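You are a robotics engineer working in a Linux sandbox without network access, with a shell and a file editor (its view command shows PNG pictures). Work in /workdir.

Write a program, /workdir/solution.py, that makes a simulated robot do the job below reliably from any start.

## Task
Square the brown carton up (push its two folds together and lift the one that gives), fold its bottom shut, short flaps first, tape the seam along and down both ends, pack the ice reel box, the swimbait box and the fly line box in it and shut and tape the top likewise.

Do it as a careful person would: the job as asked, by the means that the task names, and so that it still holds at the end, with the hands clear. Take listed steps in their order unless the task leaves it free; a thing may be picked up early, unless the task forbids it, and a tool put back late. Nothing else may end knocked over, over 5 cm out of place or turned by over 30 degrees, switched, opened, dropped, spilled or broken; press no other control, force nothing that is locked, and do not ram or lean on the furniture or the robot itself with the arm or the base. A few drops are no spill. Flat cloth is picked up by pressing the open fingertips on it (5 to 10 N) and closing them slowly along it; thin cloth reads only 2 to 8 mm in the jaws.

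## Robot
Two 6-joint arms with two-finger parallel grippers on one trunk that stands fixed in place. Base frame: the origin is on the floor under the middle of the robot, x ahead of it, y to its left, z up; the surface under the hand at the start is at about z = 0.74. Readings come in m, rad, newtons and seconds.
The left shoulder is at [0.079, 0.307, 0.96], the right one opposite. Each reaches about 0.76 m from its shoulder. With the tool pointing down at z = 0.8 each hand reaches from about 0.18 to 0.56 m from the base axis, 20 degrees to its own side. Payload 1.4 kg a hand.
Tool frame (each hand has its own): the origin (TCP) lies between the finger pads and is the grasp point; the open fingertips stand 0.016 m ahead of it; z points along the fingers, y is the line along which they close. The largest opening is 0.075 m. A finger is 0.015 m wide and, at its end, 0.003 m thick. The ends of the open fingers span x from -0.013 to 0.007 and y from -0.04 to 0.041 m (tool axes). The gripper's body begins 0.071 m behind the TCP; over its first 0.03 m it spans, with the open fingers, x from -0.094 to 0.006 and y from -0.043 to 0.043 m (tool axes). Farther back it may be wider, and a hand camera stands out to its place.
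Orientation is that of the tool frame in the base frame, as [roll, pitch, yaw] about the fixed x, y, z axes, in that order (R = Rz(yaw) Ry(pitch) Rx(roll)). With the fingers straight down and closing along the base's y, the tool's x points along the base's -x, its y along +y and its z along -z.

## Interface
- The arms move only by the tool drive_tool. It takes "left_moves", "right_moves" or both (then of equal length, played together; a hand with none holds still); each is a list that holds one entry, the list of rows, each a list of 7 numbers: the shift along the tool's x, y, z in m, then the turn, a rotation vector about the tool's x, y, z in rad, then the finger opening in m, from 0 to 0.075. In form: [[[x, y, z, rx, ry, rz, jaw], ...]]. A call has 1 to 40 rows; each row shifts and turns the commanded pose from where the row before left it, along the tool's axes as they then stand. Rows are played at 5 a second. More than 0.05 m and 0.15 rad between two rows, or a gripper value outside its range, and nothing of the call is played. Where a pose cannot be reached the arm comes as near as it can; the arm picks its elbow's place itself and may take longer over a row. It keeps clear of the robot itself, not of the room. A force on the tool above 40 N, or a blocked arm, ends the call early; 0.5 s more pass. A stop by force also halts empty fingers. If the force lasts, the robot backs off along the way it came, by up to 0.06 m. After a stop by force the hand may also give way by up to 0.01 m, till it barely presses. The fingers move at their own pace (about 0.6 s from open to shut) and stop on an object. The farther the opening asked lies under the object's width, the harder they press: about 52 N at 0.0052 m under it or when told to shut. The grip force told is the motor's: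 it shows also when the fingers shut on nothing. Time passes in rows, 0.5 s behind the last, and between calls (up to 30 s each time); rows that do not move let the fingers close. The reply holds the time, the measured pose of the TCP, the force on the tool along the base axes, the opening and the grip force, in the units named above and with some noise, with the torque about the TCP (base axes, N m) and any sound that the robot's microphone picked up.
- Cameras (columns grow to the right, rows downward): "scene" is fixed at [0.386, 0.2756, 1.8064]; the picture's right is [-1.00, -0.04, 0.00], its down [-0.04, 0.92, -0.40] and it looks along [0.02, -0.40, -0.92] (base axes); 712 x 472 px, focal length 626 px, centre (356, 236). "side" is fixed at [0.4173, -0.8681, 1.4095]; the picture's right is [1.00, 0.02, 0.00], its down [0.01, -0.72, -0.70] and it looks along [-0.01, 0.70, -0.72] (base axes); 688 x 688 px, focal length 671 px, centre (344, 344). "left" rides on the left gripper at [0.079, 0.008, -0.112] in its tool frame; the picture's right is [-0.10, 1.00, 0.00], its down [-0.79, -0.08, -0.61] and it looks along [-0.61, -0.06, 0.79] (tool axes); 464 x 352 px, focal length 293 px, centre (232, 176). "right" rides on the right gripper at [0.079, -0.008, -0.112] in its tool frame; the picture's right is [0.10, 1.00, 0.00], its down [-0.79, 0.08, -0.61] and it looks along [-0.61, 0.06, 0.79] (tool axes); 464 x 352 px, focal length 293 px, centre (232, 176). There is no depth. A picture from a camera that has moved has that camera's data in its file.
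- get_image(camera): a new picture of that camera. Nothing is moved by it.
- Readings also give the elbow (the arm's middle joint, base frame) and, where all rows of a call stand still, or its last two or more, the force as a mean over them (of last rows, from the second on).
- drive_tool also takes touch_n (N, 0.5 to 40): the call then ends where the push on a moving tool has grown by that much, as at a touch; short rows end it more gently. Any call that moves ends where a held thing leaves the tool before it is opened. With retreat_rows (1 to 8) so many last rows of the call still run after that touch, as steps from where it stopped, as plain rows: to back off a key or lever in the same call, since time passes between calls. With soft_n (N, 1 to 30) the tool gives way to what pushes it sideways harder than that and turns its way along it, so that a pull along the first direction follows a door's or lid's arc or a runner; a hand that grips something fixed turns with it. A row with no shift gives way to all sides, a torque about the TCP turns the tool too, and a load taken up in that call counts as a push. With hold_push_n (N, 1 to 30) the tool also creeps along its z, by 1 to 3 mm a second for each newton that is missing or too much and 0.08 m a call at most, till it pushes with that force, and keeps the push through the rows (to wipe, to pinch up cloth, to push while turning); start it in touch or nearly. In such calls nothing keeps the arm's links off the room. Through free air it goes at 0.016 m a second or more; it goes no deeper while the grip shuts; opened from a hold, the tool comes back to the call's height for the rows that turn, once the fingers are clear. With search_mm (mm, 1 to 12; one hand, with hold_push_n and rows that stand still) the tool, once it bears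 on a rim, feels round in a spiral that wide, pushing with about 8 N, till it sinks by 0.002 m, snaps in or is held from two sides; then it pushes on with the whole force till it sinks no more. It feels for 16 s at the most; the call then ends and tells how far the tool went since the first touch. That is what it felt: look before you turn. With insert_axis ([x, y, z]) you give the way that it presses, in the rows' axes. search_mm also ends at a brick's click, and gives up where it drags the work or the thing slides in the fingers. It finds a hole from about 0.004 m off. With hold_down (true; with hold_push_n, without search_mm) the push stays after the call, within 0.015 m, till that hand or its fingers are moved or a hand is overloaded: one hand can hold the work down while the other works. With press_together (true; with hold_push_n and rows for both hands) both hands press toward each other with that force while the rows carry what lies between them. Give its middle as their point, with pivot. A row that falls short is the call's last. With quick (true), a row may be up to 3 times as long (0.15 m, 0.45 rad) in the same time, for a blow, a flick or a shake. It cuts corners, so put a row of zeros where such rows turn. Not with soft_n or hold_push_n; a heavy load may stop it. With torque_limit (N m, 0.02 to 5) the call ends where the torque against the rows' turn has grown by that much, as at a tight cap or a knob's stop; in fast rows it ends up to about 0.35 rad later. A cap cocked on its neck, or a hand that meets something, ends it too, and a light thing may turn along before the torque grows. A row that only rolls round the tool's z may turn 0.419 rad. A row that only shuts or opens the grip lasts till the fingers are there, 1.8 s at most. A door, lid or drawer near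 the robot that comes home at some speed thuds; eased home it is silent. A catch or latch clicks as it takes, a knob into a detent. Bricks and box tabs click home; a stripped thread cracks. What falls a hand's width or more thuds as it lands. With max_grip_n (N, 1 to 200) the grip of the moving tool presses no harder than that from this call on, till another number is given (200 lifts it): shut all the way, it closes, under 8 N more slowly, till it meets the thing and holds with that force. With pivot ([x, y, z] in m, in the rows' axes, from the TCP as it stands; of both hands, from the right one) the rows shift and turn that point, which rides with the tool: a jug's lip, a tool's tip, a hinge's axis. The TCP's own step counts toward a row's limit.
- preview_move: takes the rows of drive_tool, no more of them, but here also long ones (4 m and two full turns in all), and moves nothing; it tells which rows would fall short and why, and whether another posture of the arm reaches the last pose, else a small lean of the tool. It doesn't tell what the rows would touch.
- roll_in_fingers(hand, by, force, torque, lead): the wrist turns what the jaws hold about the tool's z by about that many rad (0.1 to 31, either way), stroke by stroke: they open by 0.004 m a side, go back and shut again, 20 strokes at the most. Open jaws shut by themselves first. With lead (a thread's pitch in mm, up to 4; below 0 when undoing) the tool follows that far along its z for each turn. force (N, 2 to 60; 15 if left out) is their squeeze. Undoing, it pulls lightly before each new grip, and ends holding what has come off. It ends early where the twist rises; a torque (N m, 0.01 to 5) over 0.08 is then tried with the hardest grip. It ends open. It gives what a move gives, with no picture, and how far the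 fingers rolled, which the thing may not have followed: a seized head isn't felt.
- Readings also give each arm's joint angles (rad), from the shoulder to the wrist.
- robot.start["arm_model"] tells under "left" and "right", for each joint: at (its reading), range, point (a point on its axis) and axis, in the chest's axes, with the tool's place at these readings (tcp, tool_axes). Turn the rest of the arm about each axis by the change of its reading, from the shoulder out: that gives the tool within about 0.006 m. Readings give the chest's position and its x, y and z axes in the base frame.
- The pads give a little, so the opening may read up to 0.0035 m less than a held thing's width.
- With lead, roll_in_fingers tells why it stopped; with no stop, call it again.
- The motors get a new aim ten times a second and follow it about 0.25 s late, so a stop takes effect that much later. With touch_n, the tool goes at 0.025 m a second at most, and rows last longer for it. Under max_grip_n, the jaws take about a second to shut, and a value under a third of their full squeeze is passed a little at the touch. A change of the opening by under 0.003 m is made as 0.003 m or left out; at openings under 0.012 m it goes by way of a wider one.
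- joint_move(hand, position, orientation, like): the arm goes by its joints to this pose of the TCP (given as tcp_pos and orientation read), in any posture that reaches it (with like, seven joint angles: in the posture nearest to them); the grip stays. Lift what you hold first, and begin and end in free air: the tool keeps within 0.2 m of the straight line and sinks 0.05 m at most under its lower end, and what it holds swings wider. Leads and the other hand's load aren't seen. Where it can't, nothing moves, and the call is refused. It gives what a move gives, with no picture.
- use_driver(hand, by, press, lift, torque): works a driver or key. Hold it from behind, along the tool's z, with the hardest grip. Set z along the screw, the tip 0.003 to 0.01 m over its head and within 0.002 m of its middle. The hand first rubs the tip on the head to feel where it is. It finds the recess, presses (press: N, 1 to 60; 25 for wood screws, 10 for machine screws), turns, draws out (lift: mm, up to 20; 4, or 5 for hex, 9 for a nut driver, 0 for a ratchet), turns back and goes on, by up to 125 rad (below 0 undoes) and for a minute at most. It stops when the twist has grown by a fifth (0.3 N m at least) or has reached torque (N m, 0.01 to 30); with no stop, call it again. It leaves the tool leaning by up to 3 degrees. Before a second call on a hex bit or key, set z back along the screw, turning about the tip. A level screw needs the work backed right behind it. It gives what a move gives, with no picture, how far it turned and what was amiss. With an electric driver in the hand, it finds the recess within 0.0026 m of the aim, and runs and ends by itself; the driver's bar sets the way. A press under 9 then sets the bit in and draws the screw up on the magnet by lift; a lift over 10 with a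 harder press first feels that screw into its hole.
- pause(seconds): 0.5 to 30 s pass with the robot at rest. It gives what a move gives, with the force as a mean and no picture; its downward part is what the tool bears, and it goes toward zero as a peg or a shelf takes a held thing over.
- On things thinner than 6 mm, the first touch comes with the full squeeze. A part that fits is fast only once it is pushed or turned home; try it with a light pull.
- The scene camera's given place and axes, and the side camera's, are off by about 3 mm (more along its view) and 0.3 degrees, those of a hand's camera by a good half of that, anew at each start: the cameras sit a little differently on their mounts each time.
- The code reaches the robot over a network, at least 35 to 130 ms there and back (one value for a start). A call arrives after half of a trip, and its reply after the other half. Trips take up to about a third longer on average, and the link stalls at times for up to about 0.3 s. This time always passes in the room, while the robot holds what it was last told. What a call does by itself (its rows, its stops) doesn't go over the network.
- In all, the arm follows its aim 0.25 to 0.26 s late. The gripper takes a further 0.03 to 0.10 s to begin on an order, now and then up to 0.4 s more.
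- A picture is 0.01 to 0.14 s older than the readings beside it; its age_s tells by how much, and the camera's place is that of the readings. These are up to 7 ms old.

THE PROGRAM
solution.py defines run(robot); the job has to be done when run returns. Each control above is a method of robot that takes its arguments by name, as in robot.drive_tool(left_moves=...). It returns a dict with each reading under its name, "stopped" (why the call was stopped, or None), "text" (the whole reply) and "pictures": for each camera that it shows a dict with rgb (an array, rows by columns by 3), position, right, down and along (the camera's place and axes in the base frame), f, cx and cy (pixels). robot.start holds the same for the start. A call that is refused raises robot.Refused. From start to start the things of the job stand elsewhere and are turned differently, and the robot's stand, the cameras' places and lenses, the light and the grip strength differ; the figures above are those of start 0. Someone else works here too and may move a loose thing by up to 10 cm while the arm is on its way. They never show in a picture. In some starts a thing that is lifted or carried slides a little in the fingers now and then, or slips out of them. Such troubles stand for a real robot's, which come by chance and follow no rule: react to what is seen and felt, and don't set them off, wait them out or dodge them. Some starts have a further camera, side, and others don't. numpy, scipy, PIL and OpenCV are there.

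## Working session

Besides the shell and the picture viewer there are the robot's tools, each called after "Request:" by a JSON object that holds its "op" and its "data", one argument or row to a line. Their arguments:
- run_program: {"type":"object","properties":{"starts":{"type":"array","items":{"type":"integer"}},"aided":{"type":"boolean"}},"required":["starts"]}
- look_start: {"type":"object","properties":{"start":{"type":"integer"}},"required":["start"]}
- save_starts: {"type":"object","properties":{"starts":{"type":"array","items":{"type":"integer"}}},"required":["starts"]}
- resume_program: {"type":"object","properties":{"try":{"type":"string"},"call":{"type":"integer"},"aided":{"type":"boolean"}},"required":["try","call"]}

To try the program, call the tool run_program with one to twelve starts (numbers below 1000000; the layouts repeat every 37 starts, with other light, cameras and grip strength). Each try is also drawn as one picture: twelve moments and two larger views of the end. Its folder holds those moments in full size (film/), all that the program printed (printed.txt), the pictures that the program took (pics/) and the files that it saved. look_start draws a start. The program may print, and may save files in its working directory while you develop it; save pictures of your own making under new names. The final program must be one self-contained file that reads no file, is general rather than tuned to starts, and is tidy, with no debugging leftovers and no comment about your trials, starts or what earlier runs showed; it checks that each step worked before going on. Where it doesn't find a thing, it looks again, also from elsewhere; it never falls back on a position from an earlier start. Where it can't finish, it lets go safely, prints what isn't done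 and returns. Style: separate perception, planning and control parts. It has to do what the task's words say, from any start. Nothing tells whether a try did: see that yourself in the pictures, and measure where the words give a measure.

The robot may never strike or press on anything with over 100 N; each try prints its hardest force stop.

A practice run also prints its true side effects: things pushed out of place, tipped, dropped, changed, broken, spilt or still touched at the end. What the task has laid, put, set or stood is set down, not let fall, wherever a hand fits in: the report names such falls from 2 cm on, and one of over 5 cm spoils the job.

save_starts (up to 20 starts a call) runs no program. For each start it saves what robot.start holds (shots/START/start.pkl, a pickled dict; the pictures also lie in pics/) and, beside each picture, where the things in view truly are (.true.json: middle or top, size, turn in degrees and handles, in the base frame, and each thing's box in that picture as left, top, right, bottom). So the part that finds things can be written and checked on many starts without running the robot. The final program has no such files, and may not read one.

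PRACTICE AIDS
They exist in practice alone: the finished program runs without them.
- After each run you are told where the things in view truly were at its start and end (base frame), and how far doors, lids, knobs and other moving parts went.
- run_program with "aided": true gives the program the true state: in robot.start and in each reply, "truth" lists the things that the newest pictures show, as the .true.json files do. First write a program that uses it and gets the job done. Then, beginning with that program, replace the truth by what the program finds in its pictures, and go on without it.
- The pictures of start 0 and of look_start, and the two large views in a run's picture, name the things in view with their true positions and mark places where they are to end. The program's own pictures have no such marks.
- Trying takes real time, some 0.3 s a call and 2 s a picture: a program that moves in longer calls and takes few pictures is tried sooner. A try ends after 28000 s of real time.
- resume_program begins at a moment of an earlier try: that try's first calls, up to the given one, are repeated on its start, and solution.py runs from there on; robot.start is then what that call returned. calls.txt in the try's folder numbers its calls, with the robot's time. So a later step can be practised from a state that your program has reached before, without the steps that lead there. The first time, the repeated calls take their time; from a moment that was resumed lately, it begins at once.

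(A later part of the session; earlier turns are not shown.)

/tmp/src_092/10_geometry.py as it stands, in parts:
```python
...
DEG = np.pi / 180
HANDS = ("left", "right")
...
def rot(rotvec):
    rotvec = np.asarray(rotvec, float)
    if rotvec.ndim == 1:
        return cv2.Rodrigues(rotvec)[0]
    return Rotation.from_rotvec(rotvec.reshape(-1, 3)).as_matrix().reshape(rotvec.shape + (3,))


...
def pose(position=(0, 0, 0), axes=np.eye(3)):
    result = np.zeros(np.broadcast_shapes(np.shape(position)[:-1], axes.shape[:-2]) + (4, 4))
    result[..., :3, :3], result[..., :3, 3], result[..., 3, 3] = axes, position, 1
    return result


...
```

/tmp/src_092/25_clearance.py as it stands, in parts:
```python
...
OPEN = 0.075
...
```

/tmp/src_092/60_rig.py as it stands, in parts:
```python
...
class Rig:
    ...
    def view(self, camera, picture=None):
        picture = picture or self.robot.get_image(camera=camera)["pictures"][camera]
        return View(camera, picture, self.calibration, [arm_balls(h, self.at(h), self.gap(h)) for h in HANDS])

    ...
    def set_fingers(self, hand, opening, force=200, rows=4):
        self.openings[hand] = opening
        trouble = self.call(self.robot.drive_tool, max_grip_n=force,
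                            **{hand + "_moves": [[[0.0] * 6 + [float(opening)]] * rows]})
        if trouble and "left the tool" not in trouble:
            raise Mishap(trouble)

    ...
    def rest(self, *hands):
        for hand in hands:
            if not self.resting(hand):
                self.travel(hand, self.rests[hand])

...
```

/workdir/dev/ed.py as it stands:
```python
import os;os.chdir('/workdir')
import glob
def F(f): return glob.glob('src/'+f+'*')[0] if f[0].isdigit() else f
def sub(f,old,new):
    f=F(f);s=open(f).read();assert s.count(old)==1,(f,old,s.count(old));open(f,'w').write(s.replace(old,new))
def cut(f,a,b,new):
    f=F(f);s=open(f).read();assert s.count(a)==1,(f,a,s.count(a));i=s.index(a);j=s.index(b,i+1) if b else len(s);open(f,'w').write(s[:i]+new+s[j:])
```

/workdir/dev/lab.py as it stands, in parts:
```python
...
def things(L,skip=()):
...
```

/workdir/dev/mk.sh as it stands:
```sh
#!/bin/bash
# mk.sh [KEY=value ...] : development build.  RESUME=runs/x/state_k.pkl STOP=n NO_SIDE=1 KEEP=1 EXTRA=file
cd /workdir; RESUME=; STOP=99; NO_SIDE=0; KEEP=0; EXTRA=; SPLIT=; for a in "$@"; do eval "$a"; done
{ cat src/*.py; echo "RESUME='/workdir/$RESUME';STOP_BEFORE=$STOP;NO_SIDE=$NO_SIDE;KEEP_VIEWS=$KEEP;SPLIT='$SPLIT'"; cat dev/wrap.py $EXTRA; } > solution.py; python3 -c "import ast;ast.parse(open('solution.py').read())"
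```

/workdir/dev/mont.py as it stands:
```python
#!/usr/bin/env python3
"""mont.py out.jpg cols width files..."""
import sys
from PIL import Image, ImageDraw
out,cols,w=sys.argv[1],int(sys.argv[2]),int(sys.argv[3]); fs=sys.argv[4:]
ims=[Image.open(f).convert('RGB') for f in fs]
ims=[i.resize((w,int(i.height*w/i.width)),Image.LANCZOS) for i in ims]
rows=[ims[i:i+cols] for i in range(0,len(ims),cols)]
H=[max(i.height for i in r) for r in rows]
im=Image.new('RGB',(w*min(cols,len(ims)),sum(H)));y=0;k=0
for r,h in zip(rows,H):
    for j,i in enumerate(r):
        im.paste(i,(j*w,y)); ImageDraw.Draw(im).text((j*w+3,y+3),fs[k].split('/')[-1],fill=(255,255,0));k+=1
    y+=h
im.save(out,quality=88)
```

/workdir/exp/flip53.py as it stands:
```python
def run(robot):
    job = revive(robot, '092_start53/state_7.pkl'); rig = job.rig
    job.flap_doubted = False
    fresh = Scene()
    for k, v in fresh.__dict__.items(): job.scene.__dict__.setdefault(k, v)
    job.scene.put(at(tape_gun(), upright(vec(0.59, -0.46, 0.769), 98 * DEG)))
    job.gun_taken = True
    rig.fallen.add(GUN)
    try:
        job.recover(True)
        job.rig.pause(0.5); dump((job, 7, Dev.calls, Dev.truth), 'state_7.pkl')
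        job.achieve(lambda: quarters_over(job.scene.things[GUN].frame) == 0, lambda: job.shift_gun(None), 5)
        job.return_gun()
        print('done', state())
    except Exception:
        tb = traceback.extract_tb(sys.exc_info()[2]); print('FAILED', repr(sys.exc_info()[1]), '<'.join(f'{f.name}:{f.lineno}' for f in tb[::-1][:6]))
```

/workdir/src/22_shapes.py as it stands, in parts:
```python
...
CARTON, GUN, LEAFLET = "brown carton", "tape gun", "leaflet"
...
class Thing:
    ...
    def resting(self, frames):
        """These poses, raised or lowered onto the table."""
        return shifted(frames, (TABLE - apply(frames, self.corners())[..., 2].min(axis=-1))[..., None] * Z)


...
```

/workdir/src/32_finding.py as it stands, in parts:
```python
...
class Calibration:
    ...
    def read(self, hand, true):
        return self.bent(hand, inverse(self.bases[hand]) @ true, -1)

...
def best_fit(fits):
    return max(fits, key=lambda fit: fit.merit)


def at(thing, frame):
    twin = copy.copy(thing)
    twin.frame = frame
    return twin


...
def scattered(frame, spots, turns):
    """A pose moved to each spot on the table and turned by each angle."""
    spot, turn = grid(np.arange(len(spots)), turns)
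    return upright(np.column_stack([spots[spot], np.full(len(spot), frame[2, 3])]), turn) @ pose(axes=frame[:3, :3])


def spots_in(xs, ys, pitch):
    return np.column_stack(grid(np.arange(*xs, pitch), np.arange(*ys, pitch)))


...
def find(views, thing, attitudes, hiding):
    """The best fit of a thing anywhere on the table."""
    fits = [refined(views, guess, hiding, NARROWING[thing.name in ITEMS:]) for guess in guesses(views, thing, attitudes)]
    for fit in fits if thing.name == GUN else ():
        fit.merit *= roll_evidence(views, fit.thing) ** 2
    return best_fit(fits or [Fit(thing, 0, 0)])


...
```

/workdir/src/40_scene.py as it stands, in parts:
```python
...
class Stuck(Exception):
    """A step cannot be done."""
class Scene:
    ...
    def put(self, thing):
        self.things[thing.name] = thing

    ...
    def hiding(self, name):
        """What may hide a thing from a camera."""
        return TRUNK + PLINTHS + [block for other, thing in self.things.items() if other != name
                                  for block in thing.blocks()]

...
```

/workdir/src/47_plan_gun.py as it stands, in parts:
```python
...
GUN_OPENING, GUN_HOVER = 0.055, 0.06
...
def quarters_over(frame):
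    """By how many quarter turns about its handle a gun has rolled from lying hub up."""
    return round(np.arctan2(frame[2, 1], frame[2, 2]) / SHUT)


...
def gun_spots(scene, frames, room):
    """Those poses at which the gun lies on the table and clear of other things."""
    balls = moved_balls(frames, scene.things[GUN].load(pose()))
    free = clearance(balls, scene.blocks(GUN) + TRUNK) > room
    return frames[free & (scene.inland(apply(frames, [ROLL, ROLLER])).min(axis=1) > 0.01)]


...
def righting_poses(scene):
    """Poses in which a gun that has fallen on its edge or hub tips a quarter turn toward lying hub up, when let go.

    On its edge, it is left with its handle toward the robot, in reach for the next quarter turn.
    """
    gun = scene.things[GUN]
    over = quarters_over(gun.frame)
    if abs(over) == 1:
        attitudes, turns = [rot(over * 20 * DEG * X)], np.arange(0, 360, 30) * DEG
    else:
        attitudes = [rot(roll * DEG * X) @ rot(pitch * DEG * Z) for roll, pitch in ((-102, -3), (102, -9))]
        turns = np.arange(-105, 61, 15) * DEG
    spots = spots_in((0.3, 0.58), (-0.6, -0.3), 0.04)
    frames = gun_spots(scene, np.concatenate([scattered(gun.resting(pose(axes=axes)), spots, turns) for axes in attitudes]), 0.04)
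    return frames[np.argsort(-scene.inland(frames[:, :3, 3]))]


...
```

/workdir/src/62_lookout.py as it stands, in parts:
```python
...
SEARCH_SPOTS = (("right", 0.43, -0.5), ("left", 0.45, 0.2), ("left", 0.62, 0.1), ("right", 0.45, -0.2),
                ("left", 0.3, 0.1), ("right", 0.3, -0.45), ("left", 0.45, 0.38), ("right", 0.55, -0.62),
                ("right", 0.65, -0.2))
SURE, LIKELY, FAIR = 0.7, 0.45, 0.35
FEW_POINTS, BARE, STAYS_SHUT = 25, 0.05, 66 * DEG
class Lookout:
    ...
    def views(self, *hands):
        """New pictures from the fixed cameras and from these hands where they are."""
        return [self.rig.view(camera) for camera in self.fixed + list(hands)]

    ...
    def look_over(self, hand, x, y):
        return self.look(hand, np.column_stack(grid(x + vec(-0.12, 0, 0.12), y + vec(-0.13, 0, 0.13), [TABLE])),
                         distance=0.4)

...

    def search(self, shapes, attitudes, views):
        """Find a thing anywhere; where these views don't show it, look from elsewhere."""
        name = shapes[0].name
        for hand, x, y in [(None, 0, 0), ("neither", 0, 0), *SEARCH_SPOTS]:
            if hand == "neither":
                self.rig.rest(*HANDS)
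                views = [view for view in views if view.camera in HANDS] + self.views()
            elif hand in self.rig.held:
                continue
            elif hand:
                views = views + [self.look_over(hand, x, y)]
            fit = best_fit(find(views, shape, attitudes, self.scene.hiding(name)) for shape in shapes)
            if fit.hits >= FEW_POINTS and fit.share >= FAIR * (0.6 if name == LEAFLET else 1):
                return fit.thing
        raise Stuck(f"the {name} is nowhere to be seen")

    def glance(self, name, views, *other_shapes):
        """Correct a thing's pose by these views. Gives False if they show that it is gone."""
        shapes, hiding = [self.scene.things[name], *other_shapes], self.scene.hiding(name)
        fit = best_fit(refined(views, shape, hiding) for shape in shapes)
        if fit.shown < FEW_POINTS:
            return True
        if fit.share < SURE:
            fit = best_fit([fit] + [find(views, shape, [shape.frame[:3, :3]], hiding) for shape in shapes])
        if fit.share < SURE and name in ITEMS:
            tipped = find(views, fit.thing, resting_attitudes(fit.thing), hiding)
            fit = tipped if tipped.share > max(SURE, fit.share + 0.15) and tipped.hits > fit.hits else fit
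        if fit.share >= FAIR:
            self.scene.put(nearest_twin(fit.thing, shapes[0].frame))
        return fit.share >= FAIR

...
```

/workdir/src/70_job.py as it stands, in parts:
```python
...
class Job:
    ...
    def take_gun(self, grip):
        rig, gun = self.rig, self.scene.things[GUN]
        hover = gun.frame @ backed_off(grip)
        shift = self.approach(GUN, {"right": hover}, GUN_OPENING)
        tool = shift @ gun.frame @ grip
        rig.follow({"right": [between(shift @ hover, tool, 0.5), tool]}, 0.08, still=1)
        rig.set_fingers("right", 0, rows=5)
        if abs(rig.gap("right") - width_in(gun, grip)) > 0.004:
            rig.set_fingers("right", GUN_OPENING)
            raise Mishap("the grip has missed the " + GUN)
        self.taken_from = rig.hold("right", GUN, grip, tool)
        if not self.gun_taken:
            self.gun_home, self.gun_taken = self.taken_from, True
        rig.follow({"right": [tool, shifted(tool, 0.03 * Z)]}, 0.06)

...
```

```bash
cd /workdir; cut -c1-150 runs/096_start53/log.txt | grep -v "   fi" | sed -n 12,85p
```

```text
[11 686s] approach:2725>travel | r[ 0.521 -0.556  0.818] e[-2. -3.  2.] 0.2d F[-3.  2. -0.] g55 
[13 686s] LOC tape gun (0.488,-0.471,0.770,129) ['sc', 'ri'] err[-8.6  0.   2.7] +2.3d tilt176 
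[14 688s] take_gun:2985 | r[ 0.52  -0.542  0.757] e[-2. -3.  1.] 0.5d F[0. 0. 0.] g55 f1:table+1 w87 b 90 89 48 44 t 0 -0 2 1 @0.501,-0.133,0.866 y141
[15 690s]    MOVED tape gun [0.497, -0.471, 0.767] 127.0 -> [0.492, -0.475, 0.768] 129.0 176
[15 690s] fingers right 21.7mm 55.8N
[16 691s] take_gun:2993 | r[ 0.522 -0.542  0.784] e[ 1. -6. -6.] 1.3d F[ 0.  0. -4.] g22 held[-2.  1.  6.] w87 b 90 89 48 44 t 0 -0 2 1 @0.501,-0.133,
[17 697s] lay_gun:2998>travel | r[ 0.48  -0.605  0.857] e[ -2.   2. -20.] 8.9d F[-1. -1. -3.] g22 held[5. 2. 9.] 
[18 699s] lay_gun:2999 | r[ 0.478 -0.606  0.826] e[ -4.   1. -20.] 8.5d F[-0.  1. -4.] g22 H19:table+3 held[6. 2. 7.] w87 b 90 89 48 44 t 0 -0 2 1 @0.
[19 700s] lay_gun:3001 | r[ 0.475 -0.606  0.82 ] e[-2. -1. -3.] 1.0d F[ 0. -0. -1.] g22 w87 b 90 89 48 44 t 0 -0 2 1 @0.501,-0.133,0.866 y141 t90
[20 702s]    MOVED tape gun [0.546, -0.567, 0.827] 32.0 -> [0.542, -0.568, 0.816] 31.0 105
[20 702s] fingers right 55.1mm 1.5N
[21 703s]    MOVED tape gun [0.542, -0.568, 0.816] 31.0 -> [0.521, -0.54, 0.821] 18.0 106
[21 703s] lay_gun:3004 | r[ 0.444 -0.556  0.827] e[-3. -2. -9.] 3.0d F[ 0. -0. -3.] g55 w87 b 90 89 48 44 t 0 -0 2 1 @0.501,-0.133,0.866 y141 t90
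[24 708s] search:2515>travel | l[0.267 0.441 0.963] e[ 0. -0.  3.] 0.4d F[1. 0. 0.] g0 
[25 713s]    MOVED tape gun [0.521, -0.54, 0.821] 17.0 -> [0.508, -0.603, 0.767] 27.0 175
[25 713s] search:2515>travel | r[ 0.267 -0.446  0.963] e[ 0. -5.  3.] 0.5d F[-0.  0. -1.] g55 
[26 714s] search:2515>travel | r[ 0.266 -0.441  0.96 ] e[-0.  0.  0.] 0.8d F[0. 0. 1.] g55 
[28 718s] look_over:2477>travel | r[ 0.265 -0.407  0.98 ] e[-0. -1.  0.] 0.7d F[-1. -0.  0.] g55 
[30 722s] look_over:2477>travel | l[0.292 0.303 0.938] e[-1. -1. -0.] 0.7d F[-0. -0.  1.] g0 
[32 729s] look_over:2477>travel | l[0.482 0.287 0.907] e[-1. -2. -0.] 1.0d F[-2. -0.  0.] g0 
[34 735s] look_over:2477>travel | r[ 0.252 -0.325  0.893] e[-1.  2. -0.] 0.8d F[ 0. -2. -0.] g55 
[36 741s] look_over:2477>travel | l[0.276 0.265 0.992] e[ 1. -0. -0.] 0.5d F[ 1.  1. -1.] g0 
[38 748s] look_over:2477>travel | r[ 0.24  -0.404  1.039] e[ 1.  1. -4.] 0.6d F[0. 0. 0.] g55 
[39 750s] look_over:2477>travel | r[ 0.239 -0.406  1.043] e[-0. -1.  0.] 0.4d F[-0. -1. -1.] g55 
[41 758s] look_over:2477>travel | l[0.288 0.372 0.947] e[-1. -2.  1.] 0.7d F[ 1. -0.  0.] g0 
[43 768s] look_over:2477>travel | r[ 0.357 -0.412  0.83 ] e[-3.  0.  4.] 1.2d F[-0.  0.  1.] g55 
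[44 769s] look_over:2477>travel | r[ 0.36  -0.413  0.825] e[-0. -0. -1.] 0.2d F[-0.  1.  0.] g55 
[46 779s] look_over:2477>travel | r[ 0.494 -0.454  0.815] e[ 1. -0.  2.] 0.8d F[-1.  1. -1.] g55 
PRINT FAILED Stuck('the tape gun is nowhere to be seen') search:2524<f:3200<find_anew:2549<lay_gun:3006<shift_gun:3017<<lambda>:3345
```

```bash
cd /workdir; cut -c1-220 runs/096_start53/log.txt | sed -n '/^\[16 /,$p' | grep -v "look_over\|search:" | head -40; ls runs/096_start53/pics | tail -25 | tr '\n' ' '; grep -n "def pressing" -A16 src/2*; grep -n "def sag" -A10 src/2*
```

```text
[16 691s] take_gun:2993 | r[ 0.522 -0.542  0.784] e[ 1. -6. -6.] 1.3d F[ 0.  0. -4.] g22 held[-2.  1.  6.] w87 b 90 89 48 44 t 0 -0 2 1 @0.501,-0.133,0.866 y141 t90
[17 697s] lay_gun:2998>travel | r[ 0.48  -0.605  0.857] e[ -2.   2. -20.] 8.9d F[-1. -1. -3.] g22 held[5. 2. 9.] 
[18 699s] lay_gun:2999 | r[ 0.478 -0.606  0.826] e[ -4.   1. -20.] 8.5d F[-0.  1. -4.] g22 H19:table+3 held[6. 2. 7.] w87 b 90 89 48 44 t 0 -0 2 1 @0.501,-0.133,0.866 y141 t90
[19 700s] lay_gun:3001 | r[ 0.475 -0.606  0.82 ] e[-2. -1. -3.] 1.0d F[ 0. -0. -1.] g22 w87 b 90 89 48 44 t 0 -0 2 1 @0.501,-0.133,0.866 y141 t90
[20 702s]    MOVED tape gun [0.546, -0.567, 0.827] 32.0 -> [0.542, -0.568, 0.816] 31.0 105
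[20 702s] fingers right 55.1mm 1.5N
[21 703s]    MOVED tape gun [0.542, -0.568, 0.816] 31.0 -> [0.521, -0.54, 0.821] 18.0 106
[21 703s] lay_gun:3004 | r[ 0.444 -0.556  0.827] e[-3. -2. -9.] 3.0d F[ 0. -0. -3.] g55 w87 b 90 89 48 44 t 0 -0 2 1 @0.501,-0.133,0.866 y141 t90
[23 703s]    find tape gun 13 61 0.21 2
[25 713s]    MOVED tape gun [0.521, -0.54, 0.821] 17.0 -> [0.508, -0.603, 0.767] 27.0 175
[27 714s]    find tape gun 13 61 0.21 2
[29 718s]    find tape gun 37 118 0.31 3
[31 722s]    find tape gun 37 118 0.31 4
[33 729s]    find tape gun 37 118 0.31 5
[35 735s]    find tape gun 37 118 0.31 6
[37 741s]    find tape gun 37 118 0.31 7
[40 750s]    find tape gun 40 138 0.29 8
[42 758s]    find tape gun 40 138 0.29 9
[45 769s]    find tape gun 52 325 0.16 10
[47 779s]    find tape gun 52 325 0.16 11
390_right.png 399_scene.json 399_scene.png 400_right.json 400_right.png 404_scene.json 404_scene.png 406_right.json 406_right.png 408_left.json 408_left.png 410_left.json 410_left.png 412_right.json 412_right.png 414_left.json 414_left.png 417_right.json 417_right.png 420_left.json 420_left.png 423_right.json 423_right.png 425_right.json 425_right.png src/20_arm.py:76:def pressing(hand, tool, force, point=TIP):
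src/20_arm.py-77-    """The pose to command so that the soft arm holds the tool here while its point pushes with a force."""
src/20_arm.py-78-    return bent(hand, tool, joint_torques(hand, tool, force, point) * (SERVO_GIVE + LINK_GIVE))
src/20_arm.py-79-
src/20_arm.py-80-
src/20_arm.py-81-def sag(hand, tool):
src/20_arm.py-82-    """How far the arm's own weight bends each joint, unseen by the motors."""
src/20_arm.py-83-    _, points, turns = arm_forward(hand, arm_posture(hand, tool)[0])
src/20_arm.py-84-    shoulder, elbow, wrist, centre = np.moveaxis(points, -2, 0)[1:5]
src/20_arm.py-85-    middles = [(shoulder + elbow) / 2, (elbow + wrist) / 2, 0.3 * wrist + 0.7 * centre, centre,
src/20_arm.py-86-               apply(tool, (-0.044, 0, -0.09))]
src/20_arm.py-87-    torques = sum(-9.81 * mass * cross(turns, middle[..., None, :] - points)[..., 2] * (np.arange(6) < link + 2)
src/20_arm.py-88-                  for link, (mass, middle) in enumerate(zip(LINK_MASSES, middles)))
src/20_arm.py-89-    return torques * LINK_GIVE
src/20_arm.py-90-
src/20_arm.py-91-
src/20_arm.py:81:def sag(hand, tool):
src/20_arm.py-82-    """How far the arm's own weight bends each joint, unseen by the motors."""
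src/20_arm.py-83-    _, points, turns = arm_forward(hand, arm_posture(hand, tool)[0])
src/20_arm.py-84-    shoulder, elbow, wrist, centre = np.moveaxis(points, -2, 0)[1:5]
src/20_arm.py-85-    middles = [(shoulder + elbow) / 2, (elbow + wrist) / 2, 0.3 * wrist + 0.7 * centre, centre,
src/20_arm.py-86-               apply(tool, (-0.044, 0, -0.09))]
src/20_arm.py-87-    torques = sum(-9.81 * mass * cross(turns, middle[..., None, :] - points)[..., 2] * (np.arange(6) < link + 2)
src/20_arm.py-88-                  for link, (mass, middle) in enumerate(zip(LINK_MASSES, middles)))
src/20_arm.py-89-    return torques * LINK_GIVE
src/20_arm.py-90-
src/20_arm.py-91-
```

```bash
cd /workdir; python3 dev/mont.py v/a.jpg 3 460 runs/096_start53/pics/{399_scene,400_right,404_scene,406_right,412_right,425_right}.png
```

```text
(no output)
```

View /workdir/v/a.jpg

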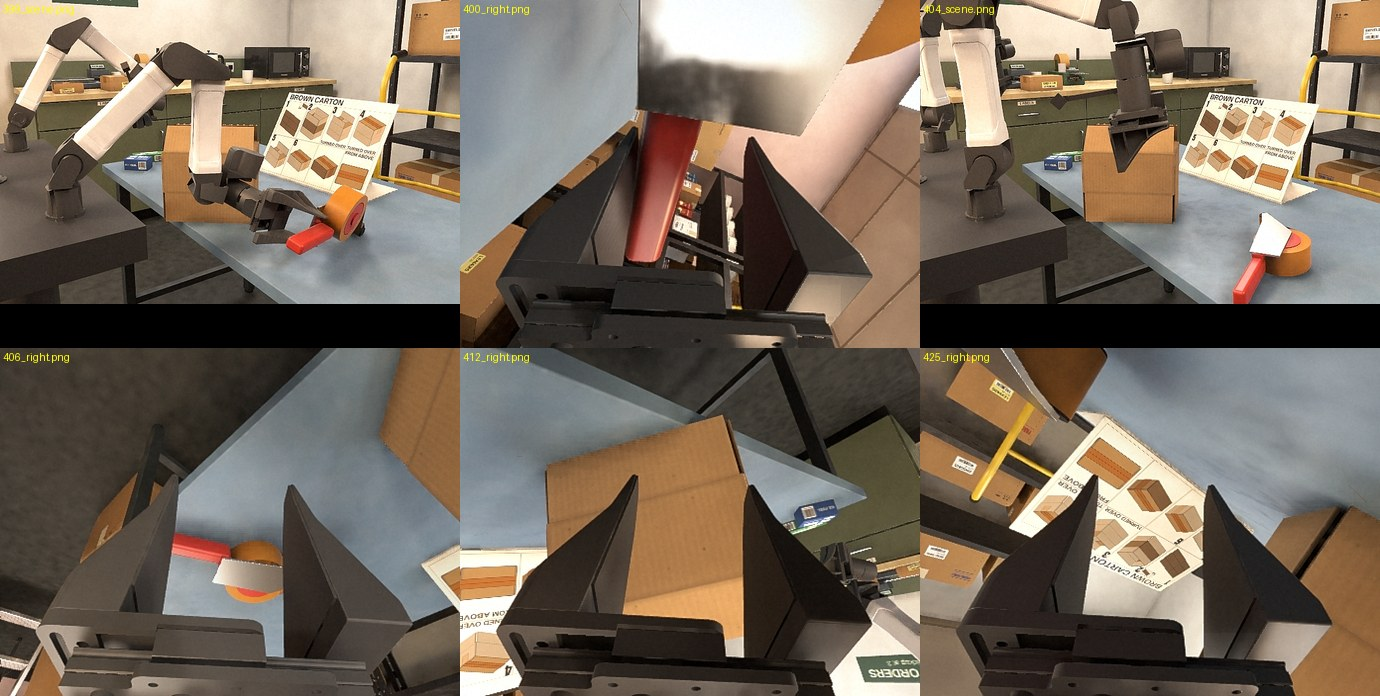

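```bash
cd /workdir; cat > /tmp/e1.py <<'E'
exec(open('/workdir/dev/ed.py').read())
cut('47','''    if abs(over) == 1:
        attitudes''','''    return frames[np.argsort(-scene.inland''','''    axes, turns = rot(over * 20 * DEG * X), np.arange(0, 360, 30)
    if abs(over) == 2:
        axes, turns = rot(-104 * DEG * X) @ rot(-12 * DEG * Z), np.arange(-120, 1, 15)
    spots = spots_in((0.3, 0.58), (-0.6, -0.3), 0.04)
    frames = gun_spots(scene, scattered(gun.resting(pose(axes=axes)), spots, turns * DEG), 0.04)
''')
sub('70','''        rig.set_fingers("right", GUN_OPENING)
        self.scene.put(at(self.scene.things[GUN], goal))''','''        rig.set_fingers("right", OPEN if quarters_over(goal) else GUN_OPENING)
        self.scene.put(at(self.scene.things[GUN], goal))''')
cut('62','    def search','    def glance','''    def search(self, shapes, attitudes, views):
        """Find a thing anywhere. Where these views don't show it, look again and from elsewhere; it may have moved since."""
        name, newer = shapes[0].name, []

        def found(views):
            fit = best_fit(find(views, shape, attitudes, self.scene.hiding(name)) for shape in shapes)
            return fit.hits >= FEW_POINTS and fit.share >= FAIR * (0.6 if name == LEAFLET else 1) and fit.thing

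        if thing := found(views):
            return thing
        self.rig.rest(*HANDS)
        for spot in [None] + [spot for spot in SEARCH_SPOTS if spot[0] not in self.rig.held]:
            newer += [self.look_over(*spot)] if spot else self.views()
            if thing := found([view for view in views if view.camera in HANDS] + newer) or found(newer):
                return thing
        raise Stuck(f"the {name} is nowhere to be seen")

''')
E
python3 /tmp/e1.py;  bash dev/mk.sh NO_SIDE=1 EXTRA=exp/flip53.py
```

```text
(no output)
```

Request:
{"op": "resume_program", "data": {
  "try": "092_start53",
  "call": 332,
  "aided": true
}}

```text
start 53: the program ran to its end; ended at 765 s after 52 calls; force stops 0; side effects: none; picture: runs/097_start53/film.png
truly, at the start (base frame, m): brown carton middle [0.499, -0.126, 0.742], turned -78.0 degrees; ice reel box middle [0.498, 0.075, 0.76], turned -73.0 degrees; brown carton inside top [0.455, -0.135, 0.818], turned -78.0 degrees; swimbait box middle [0.624, 0.073, 0.755], turned -47.0 degrees; fly line box middle [0.571, 0.24, 0.757], turned -104.0 degrees; brown carton front bottom flap middle [0.412, -0.145, 0.742], turned to 0.0 degrees (shut 90.0, open 0.0); brown carton left bottom flap middle [0.408, -0.11, 0.748], turned to 0.0 degrees (shut 90.0, open 0.0); brown carton back bottom flap middle [0.444, -0.291, 0.751], turned to 0.0 degrees (shut 90.0, open 0.0); brown carton left wall middle [0.491, -0.092, 0.748], turned to 2.0 degrees (shut 90.0, open 0.0); brown carton right bottom flap middle [0.455, -0.325, 0.744], turned to -0.0 degrees (shut 90.0, open 0.0); brown carton back wall middle [0.531, -0.272, 0.751], turned to 178.0 degrees (shut 90.0, open 0.0); brown carton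 right wall middle [0.538, -0.307, 0.744], turned to 2.0 degrees (shut 90.0, open 0.0); brown carton left top flap middle [0.574, -0.074, 0.748], turned to 0.0 degrees (shut 90.0, open 0.0); brown carton front top flap middle [0.586, -0.107, 0.742], turned to 0.0 degrees (shut 90.0, open 0.0); brown carton back top flap middle [0.618, -0.253, 0.751], turned to 0.0 degrees (shut 90.0, open 0.0); brown carton right top flap middle [0.621, -0.289, 0.744], turned to -0.0 degrees (shut 90.0, open 0.0)
truly, at the end (base frame, m): brown carton middle [0.501, -0.133, 0.866], turned 141.0 degrees; ice reel box middle [0.441, 0.3, 0.76], turned -43.0 degrees; swimbait box middle [0.517, 0.374, 0.755], turned -17.0 degrees; fly line box middle [0.571, 0.24, 0.757], turned -104.0 degrees; brown carton back wall middle [0.4, -0.249, 0.866], turned to 92.6 degrees (shut 90.0, open 0.0); brown carton back bottom flap middle [0.417, -0.228, 0.944], turned to 44.5 degrees (shut 90.0, open 0.0); brown carton back top flap middle [0.401, -0.249, 0.778], turned to 0.6 degrees (shut 90.0, open 0.0); brown carton left bottom flap middle [0.509, -0.236, 0.913], turned to 89.9 degrees (shut 90.0, open 0.0); brown carton right bottom flap middle [0.392, -0.146, 0.914], turned to 88.6 degrees (shut 90.0, open 0.0); brown carton left wall middle [0.538, -0.261, 0.866], turned to 87.4 degrees (shut 90.0, open 0.0); brown carton right wall middle [0.363, -0.121, 0.866], turned to 87.4 degrees (shut 90.0, open 0.0); brown carton front bottom flap middle [0.484, -0.155, 0.943], turned to 47.6 degrees (shut 90.0, open 0.0); brown carton left top flap middle [0.538, -0.261, 0.782], turned to 0.0 degrees (shut 90.0, open 0.0); brown carton right top flap middle [0.363, -0.121, 0.782], turned to -0.0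 degrees (shut 90.0, open 0.0); red tape gun middle [0.565, -0.553, 0.769], turned 9.0 degrees; brown carton front top flap middle [0.5, -0.134, 0.778], turned to 2.1 degrees (shut 90.0, open 0.0)
truly, parts that move: brown carton front bottom flap turns from 90 (shut) to 0 (open) degrees: 0 at the start, 0 to 47.6 on the way, 47.6 at the end; brown carton left bottom flap turns from 90 (shut) to 0 (open) degrees: 0 at the start, 0 to 89.9 on the way, 89.9 at the end; brown carton back bottom flap turns from 90 (shut) to 0 (open) degrees: 0 at the start, 0 to 44.5 on the way, 44.5 at the end; brown carton left wall turns from 90 (shut) to 0 (open) degrees: 2 at the start, 2 to 87.4 on the way, 87.4 at the end; brown carton right bottom flap turns from 90 (shut) to 0 (open) degrees: -0 at the start, -0 to 88.6 on the way, 88.6 at the end; brown carton back wall turns from 90 (shut) to 0 (open) degrees: 178 at the start, 92.6 to 178 on the way, 92.6 at the end; brown carton right wall turns from 90 (shut) to 0 (open) degrees: 2 at the start, 2 to 87.4 on the way, 87.4 at the end; brown carton left top flap turns from 90 (shut) to 0 (open) degrees: 0 at the start, 0 to 0 on the way, 0 at the end
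done w87 b 90 89 48 44 t 0 -0 2 1 @0.501,-0.133,0.866 y141 t90
```

```bash
cd /workdir; cut -c1-150 runs/097_start53/log.txt | grep -v "   fit" | sed -n 14,75p
```

```text
[11 684s] approach:2724>travel | r[ 0.522 -0.555  0.819] e[-1. -3.  3.] 0.2d F[-3.  2.  0.] g55 
[12 685s] approach:2724>travel | r[ 0.52  -0.552  0.811] e[-3.  1. -5.] 0.6d F[ 2. -1.  1.] g55 
[14 685s] LOC tape gun (0.489,-0.470,0.770,129) ['sc', 'ri'] err[-7.8  1.3  2.7] +2.0d tilt176 
[15 687s] take_gun:2984 | r[ 0.522 -0.539  0.756] e[-1. -1. -1.] 0.3d F[0. 0. 1.] g55 f1:table-0 w87 b 90 89 48 44 t 0 -0 2 1 @0.501,-0.133,0.866 y141
[16 689s] fingers right 21.7mm 56.2N
[17 691s] take_gun:2992 | r[ 0.523 -0.538  0.785] e[ 1. -3. -5.] 1.1d F[-1. -0. -5.] g22 held[-4.  0.  4.] w87 b 90 89 48 44 t 0 -0 2 1 @0.501,-0.133,
[18 697s] lay_gun:2997>travel | r[ 0.583 -0.498  0.829] e[ -7.   2. -23.] 6.4d F[ 1.  0. -4.] g22 held[ 2. -1.  9.] 
[19 699s] lay_gun:2998 | r[ 0.585 -0.497  0.801] e[ -6.   3. -20.] 5.4d F[-1.  0. -2.] g22 held[ 2. -2.  8.] w87 b 90 89 48 44 t 0 -0 2 1 @0.501,-0.13
[20 700s] lay_gun:3000 | r[ 0.586 -0.499  0.798] e[ 0. -1.  0.] 0.4d F[-2.  2.  1.] g22 w87 b 90 89 48 44 t 0 -0 2 1 @0.501,-0.133,0.866 y141 t90
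[21 702s]    MOVED tape gun [0.549, -0.563, 0.8] -117.0 -> [0.538, -0.549, 0.789] -126.0 90
[21 702s] fingers right 75.1mm 0.1N
[22 704s] lay_gun:3003 | r[ 0.534 -0.467  0.807] e[-1.  1. -6.] 1.0d F[ 1. -1. -1.] g75 w87 b 90 89 48 44 t 0 -0 2 1 @0.501,-0.133,0.866 y141 t90
[24 704s]    find tape gun 2 64 0.03 2
[25 709s] search:2518>travel | l[0.265 0.439 0.961] e[-2. -2.  0.] 0.4d F[0. 0. 1.] g0 
[26 713s] search:2518>travel | r[ 0.268 -0.44   0.957] e[ 2.  1. -3.] 0.5d F[ 0. -1.  0.] g75 
[27 713s]    find tape gun 18 123 0.15 2
[27 713s]    find tape gun 6 32 0.19 1
[28 718s] look_over:2475>travel | r[ 0.326 -0.404  0.974] e[ 2.  1. -1.] 0.3d F[ 0.  1. -1.] g75 
[29 718s]    find tape gun 87 120 0.72 3
[29 718s] FOUND tape gun (0.533,-0.553,0.789,-125) err[-4.7 -3.7  0.4] +0.7d tilt90 
[30 724s] approach:2724>travel | r[ 0.506 -0.579  0.894] e[0. 1. 0.] 0.8d F[-2.  2.  0.] g0 
[32 724s] LOC tape gun (0.533,-0.553,0.789,-125) ['sc', 'ri'] err[-4.7 -3.7  0.4] +0.7d tilt90 
[33 731s]    MOVED tape gun [0.538, -0.549, 0.789] -126.0 -> [0.464, -0.519, 0.769] -110.0 0
[33 731s] pull:2768 | r[ 0.419 -0.496  0.891] e[-1. -1. -3.] 0.7d F[ 1.  0. -2.] g0 w87 b 90 89 48 44 t 0 -0 2 1 @0.501,-0.133,0.866 y141 t90
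[34 731s]    find tape gun 17 41 0.41 1
[35 736s] inspect:2558>travel | r[ 0.247 -0.496  0.943] e[ 1. -0. -1.] 0.5d F[0. 0. 1.] g0 
[37 736s]    find tape gun 33 85 0.39 2
[37 736s]    find tape gun 33 85 0.39 2
[37 736s]    find tape gun 138 165 0.84 2
[37 736s]    find tape gun 138 165 0.84 2
[37 736s] FOUND tape gun (0.461,-0.522,0.769,-108) err[-3.  -2.7  0. ] +1.8d tilt0 
[37 736s] LOC tape gun (0.461,-0.522,0.769,-108) ['ri', 'sc'] err[-3.  -2.7  0. ] +1.8d tilt0 
[38 744s] approach:2724>travel | r[ 0.463 -0.472  0.821] e[ 4.  2. -0.] 0.4d F[-2.  1. -0.] g55 
[39 745s] approach:2724>travel | r[ 0.456 -0.474  0.819] e[-3. -0. -2.] 0.4d F[ 1. -0. -1.] g55 
[41 745s] LOC tape gun (0.460,-0.523,0.769,-109) ['sc', 'ri'] err[-4.3 -3.7  0. ] +1.2d tilt0 
[42 747s] take_gun:2984 | r[ 0.458 -0.476  0.765] e[ 0. -1.  4.] 0.6d F[-0.  2.  6.] g55 f5:gun2+0 w87 b 90 89 48 44 t 0 -0 2 1 @0.501,-0.133,0.866 y1
[43 749s] fingers right 22.0mm 55.7N
[44 751s] take_gun:2992 | r[ 0.455 -0.475  0.79 ] e[-5.  5. -5.] 1.9d F[-0.  0. -4.] g22 held[4. 2. 3.] w87 b 90 89 48 44 t 0 -0 2 1 @0.501,-0.133,0.8
[45 756s] lay_gun:2997>travel | r[ 0.519 -0.576  0.794] e[-13.  -1.  -4.] 2.4d F[-1.  1. -4.] g22 held[-2. -0.  3.] 
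[46 758s] lay_gun:2998 | r[ 0.521 -0.576  0.764] e[-12.  -1.  -5.] 2.3d F[ 1. -1. -3.] g22 H66:table+2 held[-1. -1.  3.] w87? b 90 89? 48? 44 t 0 -0? 
[47 759s] lay_gun:3000 | r[ 0.52  -0.576  0.762] e[-4. -2.  1.] 0.6d F[-1.  1.  3.] g22 f7:gun0-3 w87? b 90 89? 48? 44 t 0 -0? 2 1 @0.501,-0.133,0.866
[48 761s] fingers right 54.8mm 0.1N
[49 762s] lay_gun:3003 | r[ 0.52  -0.577  0.816] e[-4. -3. -5.] 0.6d F[ 0. -0. -1.] g55 w87? b 90 89? 48 44 t 0 -0? 2 1 @0.501,-0.133,0.866 y141 t90
[51 762s] LOC tape gun (0.566,-0.553,0.769,9) ['sc', 'ri'] err[ 1.3 -0.5  0. ] -0.1d tilt0 
[52 765s] return_gun:3032>travel | r[ 0.264 -0.441  0.959] e[-3. -0. -1.] 0.4d F[ 2.  0. -0.] g55 
PRINT done w87 b 90 89 48 44 t 0 -0 2 1 @0.501,-0.133,0.866 y141 t90
```

```bash
cd /workdir; sed -i 's/np.arange(-120, 1, 15)/np.arange(-90, 1, 15)/' src/47*; for d in runs/0[89]*; do n=${d##*start}; echo -n "$(basename $d)(L$((n%37))):$(grep -c . $d/printed.txt)$(grep -q 'end call' $d/printed.txt && echo ok || echo X) "; done; echo; bash dev/mk.sh NO_SIDE=1; cp -r src /tmp/src_098
```

```text
080_start1(L1):6X 080_start13(L13):4X 080_start19(L19):8X 080_start2(L2):3X 080_start3(L3):8X 080_start4(L4):9X 081_start10(L10):1ok 081_start20(L20):5X 081_start31(L31):5ok 081_start7(L7):9X 081_start8(L8):1ok 081_start9(L9):3ok 082_start7(L7):3ok 083_start11(L11):3ok 083_start12(L12):1ok 083_start14(L14):2ok 083_start15(L15):1ok 083_start16(L16):1X 083_start17(L17):1ok 083_start28(L28):2ok 083_start34(L34):7X 084_start16(L16):2X 085_start28(L28):2ok 086_start34(L34):2ok 087_start34(L34):2ok 088_start34(L34):2ok 089_start18(L18):1ok 089_start21(L21):1ok 089_start22(L22):1ok 089_start23(L23):5ok 089_start24(L24):1X 089_start25(L25):1ok 089_start26(L26):1ok 089_start27(L27):1ok 090_start13(L13):2X 090_start16(L16):5X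 090_start24(L24):1ok 090_start29(L29):6X 090_start30(L30):1ok 090_start32(L32):2X 090_start33(L33):3ok 090_start35(L35):1ok 092_start39(L2):11X 092_start42(L5):6X 092_start49(L12):10X 092_start50(L13):8X 092_start53(L16):3X 092_start56(L19):1ok 092_start66(L29):1ok 092_start68(L31):2ok 092_start69(L32):1ok 092_start73(L36):2ok 093_start53(L16):1X 094_start53(L16):2X 095_start53(L16):1X 096_start53(L16):1X 097_start53(L16):1X 
```

Request:
{"op": "run_program", "data": {
  "starts": [50,42,39,49,37,38,40,41,43,57,90,44],
  "aided": true
}}

```text
start 50: the program ran to its end; ended at 1306 s after 603 calls; force stops 0; side effects: none; picture: runs/098_start50/film.png
truly, at the start (base frame, m): brown carton middle [0.276, -0.104, 0.742], turned -73.0 degrees; ice reel box middle [0.213, 0.13, 0.76], turned -167.0 degrees; brown carton inside top [0.233, -0.117, 0.818], turned -73.0 degrees; swimbait box middle [0.317, 0.164, 0.755], turned 105.0 degrees; fly line box middle [0.433, 0.229, 0.757], turned -36.0 degrees; brown carton back top flap middle [0.405, -0.22, 0.751], turned to 0.0 degrees (shut 90.0, open 0.0); brown carton back wall middle [0.32, -0.247, 0.751], turned to 178.0 degrees (shut 90.0, open 0.0); brown carton front top flap middle [0.36, -0.077, 0.742], turned to 0.0 degrees (shut 90.0, open 0.0); brown carton right top flap middle [0.412, -0.255, 0.744], turned to -0.0 degrees (shut 90.0, open 0.0); brown carton left top flap middle [0.346, -0.045, 0.748], turned to 0.0 degrees (shut 90.0, open 0.0); brown carton right wall middle [0.331, -0.28, 0.744], turned to 2.0 degrees (shut 90.0, open 0.0); brown carton left wall middle [0.265, -0.07, 0.748], turned to 2.0 degrees (shut 90.0, open 0.0); brown carton back bottom flap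 middle [0.236, -0.273, 0.751], turned to 0.0 degrees (shut 90.0, open 0.0); brown carton front bottom flap middle [0.191, -0.13, 0.742], turned to 0.0 degrees (shut 90.0, open 0.0); brown carton right bottom flap middle [0.25, -0.306, 0.744], turned to -0.0 degrees (shut 90.0, open 0.0); brown carton left bottom flap middle [0.184, -0.095, 0.748], turned to 0.0 degrees (shut 90.0, open 0.0)
truly, at the end (base frame, m): brown carton middle [0.439, -0.141, 0.792], turned -54.0 degrees; ice reel box middle [0.409, -0.173, 0.766], turned 127.0 degrees; brown carton inside top [0.377, -0.185, 0.748], turned -54.0 degrees; swimbait box middle [0.378, -0.185, 0.8], turned 36.0 degrees; fly line box middle [0.354, -0.212, 0.765], turned -57.0 degrees; red tape gun middle [0.355, -0.566, 0.769], turned 22.0 degrees; brown carton back top flap middle [0.35, -0.213, 0.843], turned to 90.3 degrees (shut 90.0, open 0.0); brown carton back wall middle [0.319, -0.236, 0.792], turned to 92.6 degrees (shut 90.0, open 0.0); brown carton right top flap middle [0.421, -0.249, 0.839], turned to 90.0 degrees (shut 90.0, open 0.0); brown carton right wall middle [0.444, -0.279, 0.792], turned to 87.4 degrees (shut 90.0, open 0.0); brown carton right bottom flap middle [0.421, -0.249, 0.745], turned to 89.7 degrees (shut 90.0, open 0.0); brown carton back bottom flap middle [0.35, -0.213, 0.742], turned to 90.0 degrees (shut 90.0, open 0.0); brown carton front top flap middle [0.408, -0.163, 0.843], turned to 90.3 degrees (shut 90.0, open 0.0); brown carton left top flap middle [0.337, -0.127, 0.839], turned to 90.0 degrees (shut 90.0, open 0.0); brown carton front bottom flap middle [0.408, -0.163, 0.742], turned to 90.0 degrees (shut 90.0, open 0.0); brown carton left wall middle [0.313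, -0.097, 0.792], turned to 87.4 degrees (shut 90.0, open 0.0)
truly, parts that move: brown carton back top flap turns from 90 (shut) to 0 (open) degrees: 0 at the start, -1.6 to 90.3 on the way, 90.3 at the end; brown carton back wall turns from 90 (shut) to 0 (open) degrees: 178 at the start, 45 to 178 on the way, 92.6 at the end; brown carton front top flap turns from 90 (shut) to 0 (open) degrees: 0 at the start, -0.8 to 90.3 on the way, 90.3 at the end; brown carton right top flap turns from 90 (shut) to 0 (open) degrees: -0 at the start, -5.3 to 146 on the way, 90 at the end; brown carton left top flap turns from 90 (shut) to 0 (open) degrees: 0 at the start, 0 to 147.8 on the way, 90 at the end; brown carton right wall turns from 90 (shut) to 0 (open) degrees: 2 at the start, 2 to 135 on the way, 87.4 at the end; brown carton left wall turns from 90 (shut) to 0 (open) degrees: 2 at the start, 2 to 135 on the way, 87.4 at the end; brown carton back bottom flap turns from 90 (shut) to 0 (open) degrees: 0 at the start, 0 to 90.3 on the way, 90 at the end
end call 603 t=1306 real=1682 w87 b 90? 90 90 90 t 90 90 90 90 @0.439,-0.141,0.792 y-54 t90

start 42: the program ran to its end; ended at 1158 s after 574 calls; force stops 0; side effects: none; picture: runs/098_start42/film.png
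truly, at the start (base frame, m): brown carton middle [0.411, -0.037, 0.742], turned -76.0 degrees; ice reel box middle [0.404, 0.22, 0.76], turned -75.0 degrees; brown carton inside top [0.367, -0.048, 0.818], turned -76.0 degrees; swimbait box middle [0.392, 0.356, 0.755], turned 152.0 degrees; fly line box middle [0.561, 0.262, 0.757], turned 23.0 degrees; brown carton left bottom flap middle [0.32, -0.024, 0.748], turned to 0.0 degrees (shut 90.0, open 0.0); brown carton front bottom flap middle [0.325, -0.059, 0.742], turned to 0.0 degrees (shut 90.0, open 0.0); brown carton left wall middle [0.402, -0.003, 0.748], turned to 2.0 degrees (shut 90.0, open 0.0); brown carton back bottom flap middle [0.362, -0.205, 0.751], turned to 0.0 degrees (shut 90.0, open 0.0); brown carton left top flap middle [0.484, 0.018, 0.748], turned to 0.0 degrees (shut 90.0, open 0.0); brown carton back wall middle [0.448, -0.183, 0.751], turned to 178.0 degrees (shut 90.0, open 0.0); brown carton right bottom flap middle [0.374, -0.238, 0.744], turned to -0.0 degrees (shut 90.0, open 0.0); brown carton front top flap middle [0.497, -0.015, 0.742], turned to 0.0 degrees (shut 90.0, open 0.0); brown carton right wall middle [0.456, -0.217, 0.744], turned to 2.0 degrees (shut 90.0, open 0.0); brown carton back top flap middle [0.534, -0.161, 0.751], turned to 0.0 degrees (shut 90.0, open 0.0); brown carton right top flap middle [0.539, -0.196, 0.744], turned to -0.0 degrees (shut 90.0, open 0.0)
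truly, at the end (base frame, m): brown carton middle [0.463, -0.12, 0.792], turned -42.0 degrees; ice reel box middle [0.443, -0.156, 0.766], turned 138.0 degrees; brown carton inside top [0.412, -0.177, 0.748], turned -42.0 degrees; swimbait box middle [0.409, -0.179, 0.8], turned -132.0 degrees; fly line box middle [0.396, -0.206, 0.765], turned -41.0 degrees; red tape gun middle [0.416, -0.397, 0.769], turned 11.0 degrees; brown carton back wall middle [0.366, -0.239, 0.792], turned to 92.6 degrees (shut 90.0, open 0.0); brown carton back top flap middle [0.391, -0.21, 0.843], turned to 90.3 degrees (shut 90.0, open 0.0); brown carton right top flap middle [0.469, -0.229, 0.839], turned to 90.1 degrees (shut 90.0, open 0.0); brown carton back bottom flap middle [0.391, -0.21, 0.742], turned to 90.0 degrees (shut 90.0, open 0.0); brown carton right wall middle [0.498, -0.253, 0.792], turned to 87.4 degrees (shut 90.0, open 0.0); brown carton left top flap middle [0.36, -0.129, 0.839], turned to 90.0 degrees (shut 90.0, open 0.0); brown carton front top flap middle [0.438, -0.148, 0.843], turned to 90.3 degrees (shut 90.0, open 0.0); brown carton right bottom flap middle [0.469, -0.229, 0.745], turned to 89.7 degrees (shut 90.0, open 0.0); brown carton left wall middle [0.331, -0.105, 0.792], turned to 87.4 degrees (shut 90.0, open 0.0); brown carton left bottom flap middle [0.36, -0.129, 0.745], turned to 89.7 degrees (shut 90.0, open 0.0)
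truly, parts that move: brown carton left bottom flap turns from 90 (shut) to 0 (open) degrees: 0 at the start, -5.4 to 144.1 on the way, 89.7 at the end; brown carton front bottom flap turns from 90 (shut) to 0 (open) degrees: 0 at the start, -1.5 to 90.3 on the way, 90 at the end; brown carton left wall turns from 90 (shut) to 0 (open) degrees: 2 at the start, 2 to 135 on the way, 87.4 at the end; brown carton back bottom flap turns from 90 (shut) to 0 (open) degrees: 0 at the start, 0 to 90.3 on the way, 90 at the end; brown carton left top flap turns from 90 (shut) to 0 (open) degrees: 0 at the start, 0 to 146.6 on the way, 90 at the end; brown carton back wall turns from 90 (shut) to 0 (open) degrees: 178 at the start, 45 to 178 on the way, 92.6 at the end; brown carton right bottom flap turns from 90 (shut) to 0 (open) degrees: -0 at the start, -1.1 to 145.4 on the way, 89.7 at the end; brown carton front top flap turns from 90 (shut) to 0 (open) degrees: 0 at the start, 0 to 90.3 on the way, 90.3 at the end
trying again: the swimbait box is not where it was
end call 574 t=1158 real=1519 w87 b 90 90 90? 90 t 90 90 90 90 @0.463,-0.120,0.792 y-42 t90

start 39: the program ran to its end; ended at 1219 s after 593 calls; force stops 0; side effects: none; picture: runs/098_start39/film.png
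truly, at the start (base frame, m): brown carton middle [0.327, -0.194, 0.742], turned -59.0 degrees; ice reel box middle [0.359, 0.145, 0.76], turned -146.0 degrees; brown carton inside top [0.289, -0.216, 0.818], turned -59.0 degrees; swimbait box middle [0.218, 0.112, 0.755], turned -65.0 degrees; fly line box middle [0.562, 0.115, 0.757], turned -133.0 degrees; brown carton left wall middle [0.309, -0.163, 0.748], turned to 2.0 degrees (shut 90.0, open 0.0); brown carton left top flap middle [0.382, -0.12, 0.748], turned to 0.0 degrees (shut 90.0, open 0.0); brown carton left bottom flap middle [0.237, -0.207, 0.748], turned to 0.0 degrees (shut 90.0, open 0.0); brown carton front top flap middle [0.404, -0.148, 0.742], turned to 0.0 degrees (shut 90.0, open 0.0); brown carton front bottom flap middle [0.251, -0.239, 0.742], turned to 0.0 degrees (shut 90.0, open 0.0); brown carton back wall middle [0.404, -0.322, 0.751], turned to 178.0 degrees (shut 90.0, open 0.0); brown carton back top flap middle [0.481, -0.277, 0.751], turned to 0.0 degrees (shut 90.0, open 0.0); brown carton back bottom flap middle [0.328, -0.368, 0.751], turned to 0.0 degrees (shut 90.0, open 0.0); brown carton right wall middle [0.423, -0.352, 0.744], turned to 2.0 degrees (shut 90.0, open 0.0); brown carton right top flap middle [0.495, -0.309, 0.744], turned to -0.0 degrees (shut 90.0, open 0.0); brown carton right bottom flap middle [0.35, -0.396, 0.744], turned to -0.0 degrees (shut 90.0, open 0.0)
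truly, at the end (base frame, m): brown carton middle [0.474, -0.13, 0.792], turned -40.0 degrees; ice reel box middle [0.449, -0.166, 0.767], turned 143.0 degrees; brown carton inside top [0.425, -0.189, 0.748], turned -40.0 degrees; swimbait box middle [0.427, -0.193, 0.802], turned 49.0 degrees; fly line box middle [0.404, -0.221, 0.765], turned 141.0 degrees; red tape gun middle [0.364, -0.549, 0.769], turned 22.0 degrees; brown carton back top flap middle [0.405, -0.223, 0.843], turned to 90.3 degrees (shut 90.0, open 0.0); brown carton back wall middle [0.381, -0.252, 0.792], turned to 92.6 degrees (shut 90.0, open 0.0); brown carton right top flap middle [0.483, -0.239, 0.839], turned to 90.0 degrees (shut 90.0, open 0.0); brown carton left top flap middle [0.371, -0.143, 0.839], turned to 90.0 degrees (shut 90.0, open 0.0); brown carton front top flap middle [0.449, -0.159, 0.843], turned to 90.3 degrees (shut 90.0, open 0.0); brown carton right wall middle [0.513, -0.262, 0.792], turned to 87.4 degrees (shut 90.0, open 0.0); brown carton back bottom flap middle [0.405, -0.223, 0.742], turned to 90.0 degrees (shut 90.0, open 0.0); brown carton left wall middle [0.341, -0.12, 0.792], turned to 87.4 degrees (shut 90.0, open 0.0); brown carton left bottom flap middle [0.371, -0.143, 0.745], turned to 89.7 degrees (shut 90.0, open 0.0); brown carton front bottom flap middle [0.449, -0.159, 0.742], turned to 90.0 degrees (shut 90.0, open 0.0)
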